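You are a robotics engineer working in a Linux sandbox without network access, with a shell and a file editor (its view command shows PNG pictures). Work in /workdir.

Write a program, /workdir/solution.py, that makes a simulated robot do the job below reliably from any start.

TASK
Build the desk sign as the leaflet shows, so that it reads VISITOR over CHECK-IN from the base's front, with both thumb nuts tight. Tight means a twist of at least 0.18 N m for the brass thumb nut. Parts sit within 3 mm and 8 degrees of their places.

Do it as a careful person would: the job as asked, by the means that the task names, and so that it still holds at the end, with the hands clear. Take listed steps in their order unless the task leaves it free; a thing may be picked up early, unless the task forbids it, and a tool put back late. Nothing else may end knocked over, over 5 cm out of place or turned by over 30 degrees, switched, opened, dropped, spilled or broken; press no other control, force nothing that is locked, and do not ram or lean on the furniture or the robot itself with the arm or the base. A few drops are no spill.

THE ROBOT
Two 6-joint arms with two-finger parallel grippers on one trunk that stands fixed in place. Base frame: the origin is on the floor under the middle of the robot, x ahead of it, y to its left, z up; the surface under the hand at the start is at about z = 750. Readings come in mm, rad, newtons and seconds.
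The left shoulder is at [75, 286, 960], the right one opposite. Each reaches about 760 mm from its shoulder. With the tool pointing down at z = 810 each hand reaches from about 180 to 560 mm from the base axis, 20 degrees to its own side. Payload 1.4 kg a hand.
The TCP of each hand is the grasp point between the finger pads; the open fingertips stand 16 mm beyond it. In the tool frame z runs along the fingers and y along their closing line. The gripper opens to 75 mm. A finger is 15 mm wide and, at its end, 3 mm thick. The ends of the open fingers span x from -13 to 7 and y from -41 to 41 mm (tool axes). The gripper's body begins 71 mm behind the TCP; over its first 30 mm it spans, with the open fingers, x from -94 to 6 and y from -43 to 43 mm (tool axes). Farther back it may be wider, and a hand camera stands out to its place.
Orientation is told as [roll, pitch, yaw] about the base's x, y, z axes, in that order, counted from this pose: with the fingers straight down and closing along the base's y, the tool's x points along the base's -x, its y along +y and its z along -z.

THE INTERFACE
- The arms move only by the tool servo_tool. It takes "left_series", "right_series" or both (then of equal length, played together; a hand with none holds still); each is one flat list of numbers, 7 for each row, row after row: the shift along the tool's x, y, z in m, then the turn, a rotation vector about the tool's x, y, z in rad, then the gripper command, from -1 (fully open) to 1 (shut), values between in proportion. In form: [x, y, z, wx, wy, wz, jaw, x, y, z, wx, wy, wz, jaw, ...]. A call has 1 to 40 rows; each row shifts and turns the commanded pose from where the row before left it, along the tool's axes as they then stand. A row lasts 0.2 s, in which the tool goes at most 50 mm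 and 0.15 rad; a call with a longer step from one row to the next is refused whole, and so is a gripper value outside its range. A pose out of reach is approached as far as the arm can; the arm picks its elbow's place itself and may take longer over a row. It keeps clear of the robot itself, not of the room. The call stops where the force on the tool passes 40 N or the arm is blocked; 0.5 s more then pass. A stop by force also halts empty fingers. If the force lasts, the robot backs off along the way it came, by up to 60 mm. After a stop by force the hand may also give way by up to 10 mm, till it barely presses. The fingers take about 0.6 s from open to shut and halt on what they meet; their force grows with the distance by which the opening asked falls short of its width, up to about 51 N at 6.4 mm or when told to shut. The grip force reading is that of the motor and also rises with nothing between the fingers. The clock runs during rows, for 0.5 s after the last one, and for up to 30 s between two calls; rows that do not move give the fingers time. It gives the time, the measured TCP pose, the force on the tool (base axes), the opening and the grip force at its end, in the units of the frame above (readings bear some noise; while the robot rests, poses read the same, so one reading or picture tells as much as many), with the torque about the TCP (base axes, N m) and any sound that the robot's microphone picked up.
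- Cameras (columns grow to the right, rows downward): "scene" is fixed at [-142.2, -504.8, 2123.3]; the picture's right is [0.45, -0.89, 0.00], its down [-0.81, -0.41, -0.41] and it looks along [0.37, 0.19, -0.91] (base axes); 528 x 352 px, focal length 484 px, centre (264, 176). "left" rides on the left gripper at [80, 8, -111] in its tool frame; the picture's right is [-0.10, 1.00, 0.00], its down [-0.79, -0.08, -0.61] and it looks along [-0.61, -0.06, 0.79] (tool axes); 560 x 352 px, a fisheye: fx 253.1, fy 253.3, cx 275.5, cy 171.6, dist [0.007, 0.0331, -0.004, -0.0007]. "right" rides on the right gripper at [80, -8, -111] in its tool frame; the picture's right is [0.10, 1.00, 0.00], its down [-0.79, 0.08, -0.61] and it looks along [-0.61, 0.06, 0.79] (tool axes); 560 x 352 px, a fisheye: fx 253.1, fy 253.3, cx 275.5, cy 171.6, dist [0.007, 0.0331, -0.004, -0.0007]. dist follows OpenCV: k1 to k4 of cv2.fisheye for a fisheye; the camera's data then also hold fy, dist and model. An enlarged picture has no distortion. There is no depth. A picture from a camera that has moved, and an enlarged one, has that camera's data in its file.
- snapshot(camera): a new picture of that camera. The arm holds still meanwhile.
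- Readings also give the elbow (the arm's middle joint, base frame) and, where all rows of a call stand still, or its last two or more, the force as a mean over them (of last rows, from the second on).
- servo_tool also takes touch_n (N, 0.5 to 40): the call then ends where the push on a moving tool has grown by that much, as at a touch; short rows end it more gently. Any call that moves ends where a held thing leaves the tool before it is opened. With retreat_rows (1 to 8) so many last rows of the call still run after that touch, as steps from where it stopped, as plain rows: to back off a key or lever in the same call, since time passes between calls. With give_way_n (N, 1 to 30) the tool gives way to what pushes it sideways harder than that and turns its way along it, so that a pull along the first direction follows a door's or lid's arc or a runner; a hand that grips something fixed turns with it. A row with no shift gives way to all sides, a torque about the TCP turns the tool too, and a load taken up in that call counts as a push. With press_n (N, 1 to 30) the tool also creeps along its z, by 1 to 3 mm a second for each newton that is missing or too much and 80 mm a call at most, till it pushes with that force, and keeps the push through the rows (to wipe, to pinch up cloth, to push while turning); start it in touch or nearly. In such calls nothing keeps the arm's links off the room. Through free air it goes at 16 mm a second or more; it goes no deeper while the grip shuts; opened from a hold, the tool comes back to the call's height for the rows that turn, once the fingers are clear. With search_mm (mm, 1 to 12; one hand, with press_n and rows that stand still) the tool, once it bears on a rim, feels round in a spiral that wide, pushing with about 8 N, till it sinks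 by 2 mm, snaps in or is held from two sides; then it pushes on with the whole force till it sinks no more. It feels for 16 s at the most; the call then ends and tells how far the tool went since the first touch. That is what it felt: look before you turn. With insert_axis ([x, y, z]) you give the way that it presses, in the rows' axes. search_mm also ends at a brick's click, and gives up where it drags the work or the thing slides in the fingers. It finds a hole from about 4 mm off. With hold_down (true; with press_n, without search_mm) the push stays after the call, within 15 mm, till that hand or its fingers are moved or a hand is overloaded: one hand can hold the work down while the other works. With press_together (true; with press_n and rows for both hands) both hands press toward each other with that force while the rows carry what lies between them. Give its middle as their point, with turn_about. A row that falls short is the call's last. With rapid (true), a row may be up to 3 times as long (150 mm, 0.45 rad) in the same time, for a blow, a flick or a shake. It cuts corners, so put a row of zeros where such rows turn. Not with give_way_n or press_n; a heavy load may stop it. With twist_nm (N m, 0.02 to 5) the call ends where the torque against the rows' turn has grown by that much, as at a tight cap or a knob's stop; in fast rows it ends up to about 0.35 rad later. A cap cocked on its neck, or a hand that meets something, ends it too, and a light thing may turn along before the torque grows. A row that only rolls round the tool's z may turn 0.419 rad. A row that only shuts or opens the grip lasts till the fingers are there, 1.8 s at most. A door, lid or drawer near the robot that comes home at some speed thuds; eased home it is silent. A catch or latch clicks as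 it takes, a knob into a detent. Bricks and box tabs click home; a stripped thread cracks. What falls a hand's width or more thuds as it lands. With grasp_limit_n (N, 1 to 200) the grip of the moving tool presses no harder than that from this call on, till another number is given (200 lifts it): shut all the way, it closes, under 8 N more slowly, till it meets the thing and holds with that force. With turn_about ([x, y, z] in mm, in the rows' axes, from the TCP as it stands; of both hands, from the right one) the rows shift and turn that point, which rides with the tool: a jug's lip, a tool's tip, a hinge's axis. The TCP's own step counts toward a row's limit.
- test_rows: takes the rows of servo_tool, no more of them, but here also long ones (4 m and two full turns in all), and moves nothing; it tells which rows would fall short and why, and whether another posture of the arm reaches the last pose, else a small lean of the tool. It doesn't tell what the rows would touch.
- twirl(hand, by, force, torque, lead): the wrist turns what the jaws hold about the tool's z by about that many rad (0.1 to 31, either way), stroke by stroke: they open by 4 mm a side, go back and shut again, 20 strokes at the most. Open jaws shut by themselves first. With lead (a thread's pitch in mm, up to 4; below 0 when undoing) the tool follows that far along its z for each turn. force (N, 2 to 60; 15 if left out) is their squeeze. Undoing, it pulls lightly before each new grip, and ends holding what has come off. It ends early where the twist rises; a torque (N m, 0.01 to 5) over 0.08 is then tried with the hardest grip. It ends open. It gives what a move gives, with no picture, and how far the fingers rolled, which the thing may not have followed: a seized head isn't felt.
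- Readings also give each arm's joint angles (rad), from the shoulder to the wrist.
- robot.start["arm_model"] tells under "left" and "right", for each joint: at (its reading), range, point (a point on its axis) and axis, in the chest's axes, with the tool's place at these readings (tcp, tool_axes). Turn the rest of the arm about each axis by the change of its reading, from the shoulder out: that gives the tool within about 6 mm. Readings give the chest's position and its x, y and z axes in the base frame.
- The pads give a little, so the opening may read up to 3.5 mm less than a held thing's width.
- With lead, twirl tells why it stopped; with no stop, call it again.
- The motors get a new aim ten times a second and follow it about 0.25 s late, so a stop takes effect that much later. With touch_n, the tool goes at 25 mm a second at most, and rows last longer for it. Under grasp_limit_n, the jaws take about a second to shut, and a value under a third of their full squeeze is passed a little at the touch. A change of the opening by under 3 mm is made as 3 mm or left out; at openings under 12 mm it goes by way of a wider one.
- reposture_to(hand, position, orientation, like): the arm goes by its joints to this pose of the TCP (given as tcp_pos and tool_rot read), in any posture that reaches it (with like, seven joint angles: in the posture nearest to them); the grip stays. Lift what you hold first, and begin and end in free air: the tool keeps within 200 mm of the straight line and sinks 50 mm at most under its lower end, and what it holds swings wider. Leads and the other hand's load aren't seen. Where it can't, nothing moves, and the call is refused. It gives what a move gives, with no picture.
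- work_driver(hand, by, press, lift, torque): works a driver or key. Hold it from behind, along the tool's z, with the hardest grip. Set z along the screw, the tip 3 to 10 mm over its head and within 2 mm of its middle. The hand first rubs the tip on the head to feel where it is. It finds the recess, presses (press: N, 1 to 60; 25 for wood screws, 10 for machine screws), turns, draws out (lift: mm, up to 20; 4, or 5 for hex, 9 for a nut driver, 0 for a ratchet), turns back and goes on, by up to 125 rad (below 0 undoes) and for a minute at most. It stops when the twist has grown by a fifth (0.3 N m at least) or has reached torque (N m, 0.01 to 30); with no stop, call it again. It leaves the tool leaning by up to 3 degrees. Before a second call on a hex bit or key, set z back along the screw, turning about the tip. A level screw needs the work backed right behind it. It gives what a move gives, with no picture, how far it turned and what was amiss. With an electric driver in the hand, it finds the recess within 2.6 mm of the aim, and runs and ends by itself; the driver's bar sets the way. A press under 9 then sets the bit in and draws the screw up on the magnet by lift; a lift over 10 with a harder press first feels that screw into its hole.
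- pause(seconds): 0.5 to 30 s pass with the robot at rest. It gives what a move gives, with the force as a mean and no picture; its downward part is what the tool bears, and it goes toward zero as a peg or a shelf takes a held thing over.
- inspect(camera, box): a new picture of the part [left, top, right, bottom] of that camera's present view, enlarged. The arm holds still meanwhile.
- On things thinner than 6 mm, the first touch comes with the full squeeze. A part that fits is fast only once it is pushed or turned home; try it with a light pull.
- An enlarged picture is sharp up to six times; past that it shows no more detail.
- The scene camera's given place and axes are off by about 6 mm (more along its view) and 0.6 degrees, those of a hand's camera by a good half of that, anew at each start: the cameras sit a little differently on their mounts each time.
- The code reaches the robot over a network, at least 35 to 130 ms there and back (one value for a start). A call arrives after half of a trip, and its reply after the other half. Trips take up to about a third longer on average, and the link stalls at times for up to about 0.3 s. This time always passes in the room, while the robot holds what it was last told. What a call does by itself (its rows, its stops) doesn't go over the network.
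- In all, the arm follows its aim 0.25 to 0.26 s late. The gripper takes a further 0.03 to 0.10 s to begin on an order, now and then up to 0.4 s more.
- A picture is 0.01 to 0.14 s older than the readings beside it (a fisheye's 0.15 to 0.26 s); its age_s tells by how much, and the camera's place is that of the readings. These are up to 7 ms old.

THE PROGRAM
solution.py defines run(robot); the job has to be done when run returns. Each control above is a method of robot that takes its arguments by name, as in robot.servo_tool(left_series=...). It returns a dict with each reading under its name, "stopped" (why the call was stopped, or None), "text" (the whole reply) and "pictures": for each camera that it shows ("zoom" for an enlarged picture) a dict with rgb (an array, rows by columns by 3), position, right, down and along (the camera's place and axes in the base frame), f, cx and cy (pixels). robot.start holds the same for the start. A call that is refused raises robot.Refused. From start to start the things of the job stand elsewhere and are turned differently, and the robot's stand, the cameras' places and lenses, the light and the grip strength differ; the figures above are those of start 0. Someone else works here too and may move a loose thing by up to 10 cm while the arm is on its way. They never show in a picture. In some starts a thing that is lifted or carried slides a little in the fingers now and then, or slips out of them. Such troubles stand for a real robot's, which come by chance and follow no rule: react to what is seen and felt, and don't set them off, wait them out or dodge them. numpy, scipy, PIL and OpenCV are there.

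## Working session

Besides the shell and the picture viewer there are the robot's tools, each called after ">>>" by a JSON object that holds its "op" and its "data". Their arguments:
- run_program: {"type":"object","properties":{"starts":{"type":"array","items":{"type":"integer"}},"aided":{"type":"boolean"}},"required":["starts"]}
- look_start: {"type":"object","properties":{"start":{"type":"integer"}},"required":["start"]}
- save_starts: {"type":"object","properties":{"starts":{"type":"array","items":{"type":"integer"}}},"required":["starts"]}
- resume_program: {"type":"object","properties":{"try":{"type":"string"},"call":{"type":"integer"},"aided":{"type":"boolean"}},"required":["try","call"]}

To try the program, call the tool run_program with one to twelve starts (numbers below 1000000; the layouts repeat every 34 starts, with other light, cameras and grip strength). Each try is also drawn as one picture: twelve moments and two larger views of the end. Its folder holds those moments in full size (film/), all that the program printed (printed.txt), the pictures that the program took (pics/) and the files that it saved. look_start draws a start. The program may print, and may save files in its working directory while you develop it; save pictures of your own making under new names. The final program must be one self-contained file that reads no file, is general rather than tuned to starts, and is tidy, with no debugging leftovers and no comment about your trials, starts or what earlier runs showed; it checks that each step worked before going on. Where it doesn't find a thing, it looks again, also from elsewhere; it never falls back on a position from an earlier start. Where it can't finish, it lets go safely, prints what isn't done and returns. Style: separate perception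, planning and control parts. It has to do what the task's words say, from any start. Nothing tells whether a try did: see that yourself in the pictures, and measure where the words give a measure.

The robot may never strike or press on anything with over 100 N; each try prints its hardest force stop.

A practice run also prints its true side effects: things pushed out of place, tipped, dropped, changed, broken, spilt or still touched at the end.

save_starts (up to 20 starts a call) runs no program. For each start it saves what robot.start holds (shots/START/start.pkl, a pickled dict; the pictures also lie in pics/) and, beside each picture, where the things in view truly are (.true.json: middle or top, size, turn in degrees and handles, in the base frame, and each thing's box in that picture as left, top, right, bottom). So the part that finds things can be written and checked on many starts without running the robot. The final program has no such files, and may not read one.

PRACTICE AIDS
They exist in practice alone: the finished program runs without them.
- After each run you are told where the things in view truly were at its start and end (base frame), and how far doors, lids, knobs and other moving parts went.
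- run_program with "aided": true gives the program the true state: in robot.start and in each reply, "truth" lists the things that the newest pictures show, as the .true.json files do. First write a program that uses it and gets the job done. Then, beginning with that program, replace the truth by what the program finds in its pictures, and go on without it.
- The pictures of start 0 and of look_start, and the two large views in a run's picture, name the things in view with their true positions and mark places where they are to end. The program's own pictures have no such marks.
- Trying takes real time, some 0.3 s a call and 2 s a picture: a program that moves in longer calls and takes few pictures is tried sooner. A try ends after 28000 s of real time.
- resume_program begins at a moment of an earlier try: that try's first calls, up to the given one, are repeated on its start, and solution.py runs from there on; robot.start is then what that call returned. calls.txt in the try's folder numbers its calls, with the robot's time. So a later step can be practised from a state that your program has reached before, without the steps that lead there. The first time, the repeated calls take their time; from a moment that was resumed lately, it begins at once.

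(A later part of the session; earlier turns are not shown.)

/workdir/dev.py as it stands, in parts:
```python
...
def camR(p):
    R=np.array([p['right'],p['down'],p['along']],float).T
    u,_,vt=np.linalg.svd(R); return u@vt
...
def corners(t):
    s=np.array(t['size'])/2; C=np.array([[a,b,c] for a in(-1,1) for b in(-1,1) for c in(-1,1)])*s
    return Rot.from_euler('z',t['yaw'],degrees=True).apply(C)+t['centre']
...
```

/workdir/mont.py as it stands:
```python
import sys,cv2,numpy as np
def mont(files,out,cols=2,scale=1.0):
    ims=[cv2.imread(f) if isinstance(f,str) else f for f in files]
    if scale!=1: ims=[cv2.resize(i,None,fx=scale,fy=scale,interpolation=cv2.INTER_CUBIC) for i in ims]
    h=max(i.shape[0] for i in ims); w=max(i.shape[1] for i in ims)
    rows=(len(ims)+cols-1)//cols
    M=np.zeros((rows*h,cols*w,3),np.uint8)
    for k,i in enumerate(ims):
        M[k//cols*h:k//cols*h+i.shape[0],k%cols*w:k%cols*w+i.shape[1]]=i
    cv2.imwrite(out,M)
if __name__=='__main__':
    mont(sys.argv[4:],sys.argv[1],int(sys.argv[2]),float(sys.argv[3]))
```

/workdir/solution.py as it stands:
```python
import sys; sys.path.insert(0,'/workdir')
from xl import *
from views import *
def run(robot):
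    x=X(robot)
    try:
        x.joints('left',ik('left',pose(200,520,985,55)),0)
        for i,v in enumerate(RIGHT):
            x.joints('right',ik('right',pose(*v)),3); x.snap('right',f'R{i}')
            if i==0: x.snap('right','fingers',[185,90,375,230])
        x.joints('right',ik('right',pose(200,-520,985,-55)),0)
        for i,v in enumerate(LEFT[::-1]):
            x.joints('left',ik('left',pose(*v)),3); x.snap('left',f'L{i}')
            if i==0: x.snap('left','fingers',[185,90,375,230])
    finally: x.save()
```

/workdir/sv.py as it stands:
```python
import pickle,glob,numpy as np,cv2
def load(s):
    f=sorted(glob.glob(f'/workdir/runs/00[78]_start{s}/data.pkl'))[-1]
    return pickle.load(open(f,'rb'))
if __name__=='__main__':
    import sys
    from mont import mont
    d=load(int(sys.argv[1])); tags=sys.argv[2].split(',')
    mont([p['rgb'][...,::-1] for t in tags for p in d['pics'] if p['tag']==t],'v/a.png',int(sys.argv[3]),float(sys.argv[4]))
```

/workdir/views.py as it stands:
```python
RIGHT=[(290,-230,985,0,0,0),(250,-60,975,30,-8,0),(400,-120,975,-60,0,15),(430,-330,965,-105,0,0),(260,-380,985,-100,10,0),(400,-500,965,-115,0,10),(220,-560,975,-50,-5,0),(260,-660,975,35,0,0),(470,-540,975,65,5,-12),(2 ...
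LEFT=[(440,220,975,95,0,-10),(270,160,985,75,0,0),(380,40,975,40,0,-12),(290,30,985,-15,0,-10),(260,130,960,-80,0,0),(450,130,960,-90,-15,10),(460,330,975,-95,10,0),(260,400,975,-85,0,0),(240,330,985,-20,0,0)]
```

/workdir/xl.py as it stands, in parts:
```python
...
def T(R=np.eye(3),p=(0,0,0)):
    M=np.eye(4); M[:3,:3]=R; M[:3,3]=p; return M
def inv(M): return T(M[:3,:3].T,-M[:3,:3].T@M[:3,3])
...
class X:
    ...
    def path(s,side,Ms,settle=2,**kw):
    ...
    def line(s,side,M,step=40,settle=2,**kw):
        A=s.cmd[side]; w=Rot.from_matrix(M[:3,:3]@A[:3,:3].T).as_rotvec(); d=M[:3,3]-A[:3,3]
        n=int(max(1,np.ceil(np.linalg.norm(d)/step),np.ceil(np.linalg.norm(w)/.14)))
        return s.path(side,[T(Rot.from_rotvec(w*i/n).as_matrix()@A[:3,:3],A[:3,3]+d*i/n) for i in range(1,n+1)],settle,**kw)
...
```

View /workdir/v/a.png

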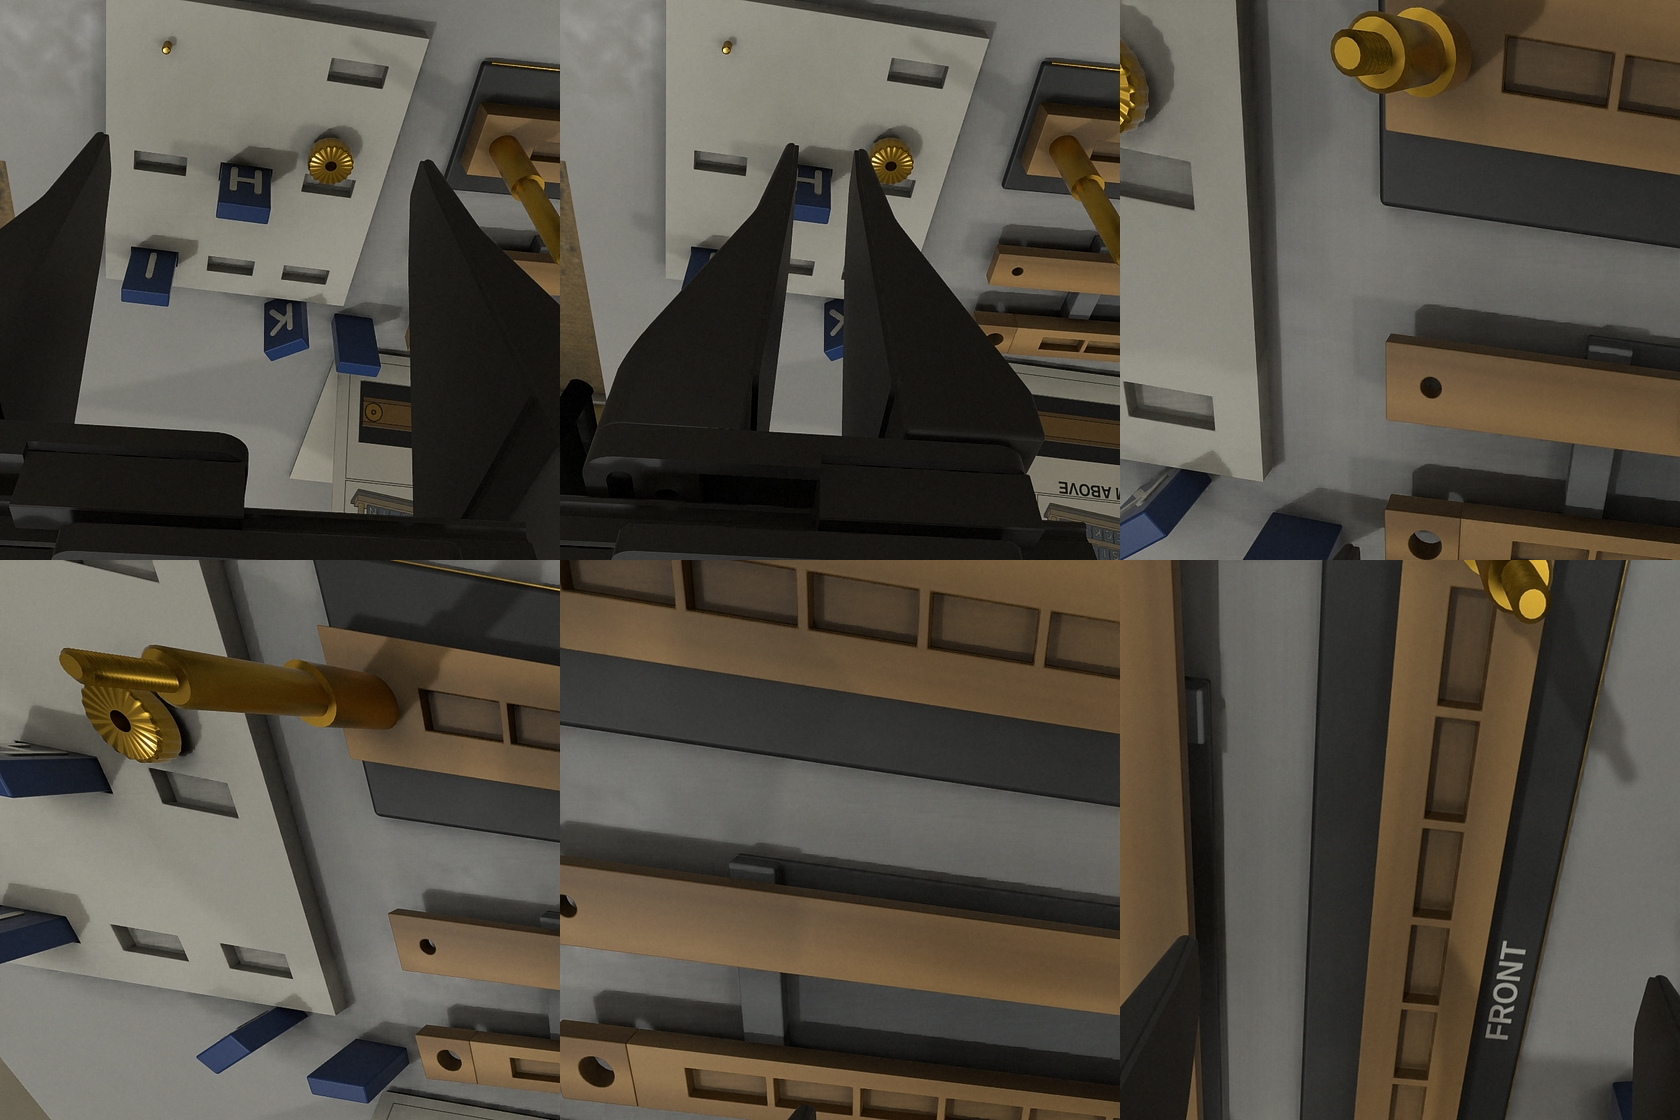

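```bash
mkdir -p /workdir/src && cd /workdir && cat > src/00_head.py <<'EOF'
"""Build the desk sign: VISITOR over CHECK-IN, both thumb nuts tight.

Parts: geometry and models, perception, planning, control, the job.
Lengths are in mm, angles in rad, poses are 4 x 4 matrices in the robot's base frame.
"""
import heapq
import itertools
from collections import namedtuple

import cv2
import numpy as np
from scipy import ndimage
from scipy.spatial import ConvexHull, cKDTree
from scipy.spatial.transform import Rotation

EOF
cat > src/10_geometry.py <<'EOF'

# ======================================================================================
# Geometry
# ======================================================================================

DEG = np.pi / 180
UP = np.array([0.0, 0.0, 1.0])
FINGERS_DOWN = np.diag([-1.0, 1.0, -1.0])


def rot_x(angle):
    c, s = np.cos(angle), np.sin(angle)
    return np.array([[1, 0, 0], [0, c, -s], [0, s, c]])


def rot_y(angle):
    c, s = np.cos(angle), np.sin(angle)
    return np.array([[c, 0, s], [0, 1, 0], [-s, 0, c]])


def rot_z(angle):
    c, s = np.cos(angle), np.sin(angle)
    return np.array([[c, -s, 0], [s, c, 0], [0, 0, 1]])


def rotation(vector):
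    return cv2.Rodrigues(np.array(vector, float))[0]


def rotation_vector(matrix):
    return Rotation.from_matrix(matrix[:3, :3]).as_rotvec()


def frame(axes=None, origin=(0, 0, 0)):
    pose = np.eye(4)
    if axes is not None:
        pose[:3, :3] = axes
    pose[:3, 3] = origin
    return pose


def shift(x, y, z):
    return frame(None, (x, y, z))


def inverse(pose):
    return frame(pose[:3, :3].T, -pose[:3, :3].T @ pose[:3, 3])


def transform(pose, points):
    return np.asarray(points, float) @ pose[:3, :3].T + pose[:3, 3]


def twist_frame(twist):
    return frame(rotation(twist[:3]), twist[3:])


def nudged(pose, twist):
    """The pose turned about its own origin and shifted, both along the base's axes."""
    return frame(rotation(twist[:3]) @ pose[:3, :3], pose[:3, 3] + twist[3:])


def difference(start, goal):
    """The twist by which `start` has to be nudged to become `goal`."""
    return np.r_[rotation_vector(goal[:3, :3] @ start[:3, :3].T), goal[:3, 3] - start[:3, 3]]


def raised(pose, height):
    return shift(0, 0, height) @ pose


def heading(vector):
    return np.arctan2(vector[1], vector[0])


def unit(vectors):
    return vectors / np.maximum(np.linalg.norm(vectors, axis=-1, keepdims=True), 1e-12)


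def tool_down(position, yaw, pitch=0.0, roll=0.0):
    return frame(rot_z(yaw) @ rot_y(pitch) @ rot_x(roll) @ FINGERS_DOWN, position)


def box_corners(low, high):
    return np.array(list(itertools.product(*zip(low, high))), float)


def circle(radius, height, count, centre=(0, 0)):
    angles = (np.arange(count) + 0.5) * 2 * np.pi / count
    return np.c_[centre[0] + radius * np.cos(angles), centre[1] + radius * np.sin(angles),
                 np.full(count, float(height))]


class Solid:
    """A convex body, given by its corners."""

    def __init__(self, corners):
        self.corners = np.array(corners, float)
        self.planes = np.unique(ConvexHull(self.corners).equations.round(5), axis=0)

    @classmethod
    def box(cls, low, high):
        return cls(box_corners(low, high))

    @classmethod
    def cylinder(cls, radius, bottom, top, centre=(0, 0)):
        return cls(np.r_[circle(radius, bottom, 12, centre), circle(radius, top, 12, centre)])

    def distance(self, points):
        """How far points lie outside the nearest face's plane; negative inside."""
        return (points @ self.planes[:, :3].T + self.planes[:, 3]).max(axis=-1)

    def hides(self, eye, points, margin=0.0):
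        """Which sight lines from the eye to the points pass through the body."""
        outside = self.planes[:, :3] @ eye + self.planes[:, 3] - margin
        rate = (points - eye) @ self.planes[:, :3].T
        crossing = -outside / np.where(np.abs(rate) < 1e-9, 1e-9, rate)
        enters = np.where(rate <= -1e-9, crossing, 0).max(axis=-1)
        leaves = np.where(rate > -1e-9, crossing, 1).min(axis=-1)
        return enters < np.minimum(leaves, 1)

EOF
cat > src/20_arm.py <<'EOF'

# ======================================================================================
# Models: the arms
# ======================================================================================

UPPER_ARM, FOREARM, WRIST_LINK, ELBOW_BEND = 264.0, 252.24, 74.0, 1.811
WRIST_TO_TCP = np.array([44.0, 0.0, 166.3])
JOINT_LOW = np.array([-2.2, -1.536, 0.035, -1.536, -1.536, -2.059])
JOINT_HIGH = np.array([2.2, 2.059, 3.054, 1.536, 1.536, 2.059])
MAX_GAP = 75.0


class Arm:
    """Kinematics of one arm, and how its true pose departs from the one that is read.

    Joints: azimuth, shoulder, elbow, wrist pitch, wrist roll, spin. The errors are joint
    offsets, the foot's place, the camera's mount, sag under gravity and backlash.
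    """

    OFFSET, FOOT, MOUNT, SAG, PLAY = (slice(0, 6), slice(6, 12), slice(12, 18), slice(18, 25),
                                      slice(25, 31))
    TYPICAL = np.r_[np.zeros(25), np.array([-0.15, 0, 0, 0, -0.1, -0.05]) * DEG]
    SPREAD = np.r_[[2 * DEG] * 6, [0.6 * DEG] * 3, [6.0] * 3, [0.4 * DEG] * 3, [3.0] * 3,
                   [0.8 * DEG] * 7, [0.08 * DEG] * 6]

    def __init__(self, side, mount):
        self.side = side
        self.foot = np.array([60.0, -300.0 if side == "right" else 300.0, 960.0])
        self.mount = mount
        self.errors = self.TYPICAL.copy()

    @staticmethod
    def _slopes(joints):
        """How far the upper arm, the forearm and the wrist link point below the level."""
        return np.cumsum(joints[1:4]) - [np.pi / 2, ELBOW_BEND, np.pi / 2]

    def skeleton(self, joints):
        """Places of the shoulder, the elbow and the two wrist joints."""
        slopes = self._slopes(joints)
        links = np.array([UPPER_ARM, FOREARM, WRIST_LINK])
        out = 20 + np.r_[0, np.cumsum(links * np.cos(slopes))]
        down = np.r_[0, np.cumsum(links * np.sin(slopes))]
        return self.foot + np.c_[out * np.cos(joints[0]), out * np.sin(joints[0]), -down]

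    def forward(self, joints):
        pitch = self._slopes(joints)[2] - np.pi / 2
        axes = tool_down((0, 0, 0), joints[0], pitch, joints[4])[:3, :3] @ rot_z(joints[5])
        return frame(axes, self.skeleton(joints)[3] + axes @ WRIST_TO_TCP)

    def backward(self, pose):
        """Joints for a read pose, regardless of their ranges; None if it is too far."""
        wrist = pose[:3, 3] - pose[:3, :3] @ WRIST_TO_TCP - self.foot
        azimuth = heading(wrist)
        axes = rot_z(-azimuth) @ pose[:3, :3]
        roll = np.arcsin(np.clip(axes[1, 2], -1, 1))
        pitch = np.arctan2(-axes[0, 2], -axes[2, 2])
        spin = heading((rot_y(pitch) @ rot_x(roll) @ FINGERS_DOWN).T @ axes[:, 0])
        out = np.hypot(wrist[0], wrist[1]) - 20 + WRIST_LINK * np.sin(pitch)
        down = -wrist[2] - WRIST_LINK * np.cos(pitch)
        cosine = (out**2 + down**2 - UPPER_ARM**2 - FOREARM**2) / (2 * UPPER_ARM * FOREARM)
        if abs(cosine) > 1:
            return None
        bend = np.arccos(cosine)
        shoulder = np.pi / 2 + np.arctan2(down, out) - np.arctan2(
            FOREARM * np.sin(bend), UPPER_ARM + FOREARM * cosine)
        elbow = bend - np.pi / 2 + ELBOW_BEND
        return np.array([azimuth, shoulder, elbow, pitch + np.pi - shoulder - elbow, roll, spin])

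    def true_tool(self, joints, preload=0.0, errors=None):
        errors = self.errors if errors is None else errors
        slopes = self._slopes(joints)
        upper, fore, hand = np.cos(slopes) * [1, 1, np.cos(joints[4])]
        sideways = np.sin(slopes[2]) * np.sin(joints[4])
        loads = errors[self.SAG] * [upper, fore, hand, fore, hand, hand, sideways]
        sag = np.array([0, loads[:3].sum(), loads[3:5].sum(), loads[5], loads[6], 0])
        tool = self.forward(joints + errors[self.OFFSET] + sag + errors[self.PLAY] * preload)
        foot = shift(*self.foot)
        return foot @ twist_frame(errors[self.FOOT]) @ inverse(foot) @ tool

    def true_mount(self, errors=None):
        return self.mount @ twist_frame((self.errors if errors is None else errors)[self.MOUNT])

    def true_camera(self, joints, preload=0.0, errors=None):
        return self.true_tool(joints, preload, errors) @ self.true_mount(errors)

    def camera_response(self, joints, preload):
        """The camera's twist, in its own axes, for one spread of each error."""
        back = inverse(self.true_camera(joints, preload))
        moved = [back @ self.true_camera(joints, preload, self.errors + step)
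                 for step in np.diag(self.SPREAD) * 0.01]
        return np.array([np.r_[rotation_vector(m), m[:3, 3]] for m in moved]).T / 0.01

    def joints_for(self, tool, preload=0.0, margin=0.03):
        """Joint readings at which the tool truly has this pose; None if out of reach."""
        read = tool
        for _ in range(4):
            joints = self.backward(read)
            if joints is None:
                return None
            read = nudged(read, difference(self.true_tool(joints, preload), tool))
        joints = self.backward(read)
        return joints if joints is not None and joint_room(joints) > margin else None


def joint_room(joints):
    """How far the joints are from the nearest end of range, or from a stretched elbow."""
    stretch = joints[2] - (ELBOW_BEND - np.pi / 2) - 0.15
    return min((joints - JOINT_LOW).min(), (JOINT_HIGH - joints).min(), stretch)

EOF
cat > build.py <<'EOF'
import glob,sys
def source(dev=False):
    fs=sorted(glob.glob('/workdir/src/*.py'))
    return ''.join(open(f).read() for f in fs).rstrip()+'\n'
if __name__=='__main__':
    open('/workdir/sol.py','w').write(source())
    if len(sys.argv)>1:
        extra=open(sys.argv[1]).read() if sys.argv[1]!='final' else ''
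        open('/workdir/solution.py','w').write(source()+('\n\n'+extra if extra else ''))
EOF
python - <<'EOF'
import sys; sys.path.insert(0,'/workdir')
from sv import *
from xl import *
from dev import camR
for s in (0,5,15):
    d=load(s)
    for side in('left','right'):
        X=[inv(read(p['reading'],side))@T(camR(p),p['position']) for p in d['pics'] if p['side']==side]
        print(s,side,np.mean([x[:3,3] for x in X],0),Rot.from_matrix([x[:3,:3] for x in X]).mean().as_rotvec().round(5).tolist())
p=d['pics'][0]; print({k:v for k,v in p.items() if k not in('rgb','reading','truth','cmd')})
# colour cast / exposure
for s in range(0,23,2):
    d=load(s); o=[]
    for side in('left','right'):
        m=[]
        for p in d['pics']:
            if p['side']==side and p['tag']!='fingers':
                r=p['rgb'][10:120,150:410].reshape(-1,3).astype(float); g=r.mean(1); r=r[(g>np.percentile(g,50))]
                m.append(np.median(r,0))
        m=np.array(m); o.append(f"{np.median(m,0)} sd {m[:,1].std():.0f} uv {np.log(np.median(m[:,[0,2]]/m[:,1:2],0)).round(2)}")
    print(s,*o)
EOF
```

```text
0 left [  80.383    8.309 -111.379] [-0.49624, -0.54708, 1.60146]
0 right [  80.258   -7.877 -110.531] [-0.53328, -0.484, 1.41565]
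5 left [  81.142    7.586 -110.876] [-0.49675, -0.5469, 1.60174]
5 right [  80.438   -7.786 -110.627] [-0.53372, -0.48342, 1.41499]
15 left [  80.731    7.407 -111.448] [-0.49572, -0.54733, 1.60241]
15 right [  80.531   -7.711 -110.588] [-0.53334, -0.48404, 1.41678]
{'position': array([ 212.1, -238.5, 1096.6]), 'right': array([-0.102,  0.995,  0.001]), 'down': array([0.797, 0.081, 0.599]), 'along': array([ 0.595,  0.062, -0.801]), 'f': 253.1, 'cx': 275.5, 'cy': 171.6, 'fy': 253.3, 'dist': array([ 0.007,  0.033, -0.004, -0.001]), 'model': 'fisheye', 'age_s': 0.163, 'side': 'right', 'tag': 'R0'}
0 [128. 123. 118.] sd 19 uv [ 0.04 -0.05] [115. 110. 105.] sd 12 uv [ 0.04 -0.05]
2 [126. 124. 124.] sd 22 uv [0.02 0.  ] [134. 131. 126.] sd 15 uv [ 0.02 -0.04]
4 [151. 151. 147.] sd 10 uv [-0.01 -0.01] [129. 130. 127.] sd 13 uv [-0.01 -0.01]
6 [177. 174. 170.] sd 27 uv [ 0.02 -0.04] [128. 121. 120.] sd 8 uv [ 0.02 -0.02]
8 [117. 119. 122.] sd 27 uv [-0.02  0.01] [121. 119. 121.] sd 11 uv [0.02 0.02]
10 [132. 129. 125.] sd 10 uv [ 0.02 -0.03] [137. 133. 133.] sd 10 uv [0.03 0.  ]
12 [132. 127. 125.] sd 20 uv [0.03 0.01] [123. 119. 120.] sd 16 uv [0.01 0.  ]
14 [127. 132. 127.] sd 19 uv [-0.03 -0.05] [112. 111. 107.] sd 8 uv [ 0.01 -0.04]
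16 [139. 134. 128.] sd 14 uv [ 0.05 -0.04] [103. 102.  98.] sd 7 uv [ 0.01 -0.03]
18 [114. 121. 126.] sd 11 uv [-0.06  0.04] [105. 106. 105.] sd 7 uv [-0.01  0.  ]
20 [120. 128. 137.] sd 6 uv [-0.06  0.05] [108. 113. 116.] sd 8 uv [-0.04  0.04]
22 [126. 131. 138.] sd 8 uv [-0.04  0.05] [131. 128. 132.] sd 10 uv [0.02 0.03]
```

```bash
cd /workdir && python - <<'EOF'
import sys; sys.path.insert(0,'/workdir')
from sv import *
from xl import *
from dev import camR
from mont import mont
d=pickle.load(open('/workdir/runs/006_start5/data.pkl','rb'))
p=d['pics'][0]; X=inv(read(p['reading'],'right'))@T(camR(p),p['position'])
# rectify onto plane x=7 of the tool frame
ims=[]
for i in (0,2):
    p=d['pics'][i]
    y,z=np.meshgrid(np.arange(-90,90,.25),np.arange(30,-80,-.25)); P=np.stack([np.full_like(y,7),y,z],-1)
    C=(P-X[:3,3])@X[:3,:3]; u=p['f']*C[...,0]/C[...,2]+p['cx']-.5; v=p['f']*C[...,1]/C[...,2]+p['cy']-.5
    im=cv2.remap(p['rgb'],u.astype('f4'),v.astype('f4'),cv2.INTER_LINEAR); im=(255*(im/255.)**.55).astype('u1')[...,::-1].copy()
    for k in range(-80,90,20): cv2.line(im,(int((k+90)*4),0),(int((k+90)*4),440),(0,0,255),1); cv2.putText(im,str(k),(int((k+90)*4),12),0,.4,(0,0,255))
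    for k in range(20,-80,-20): cv2.line(im,(0,(30-k)*4),(720,(30-k)*4),(0,0,255),1); cv2.putText(im,str(k),(0,(30-k)*4),0,.4,(0,0,255))
    ims.append(im)
d=pickle.load(open('/workdir/runs/006_start12/data.pkl','rb'))
ims+=[(255*(d['pics'][i]['rgb'][...,::-1]/255.)**.6).astype('u1') for i in (4,5,6,0)]
mont(ims,'v/a.png',2,1)
EOF
```

```text
(no output)
```

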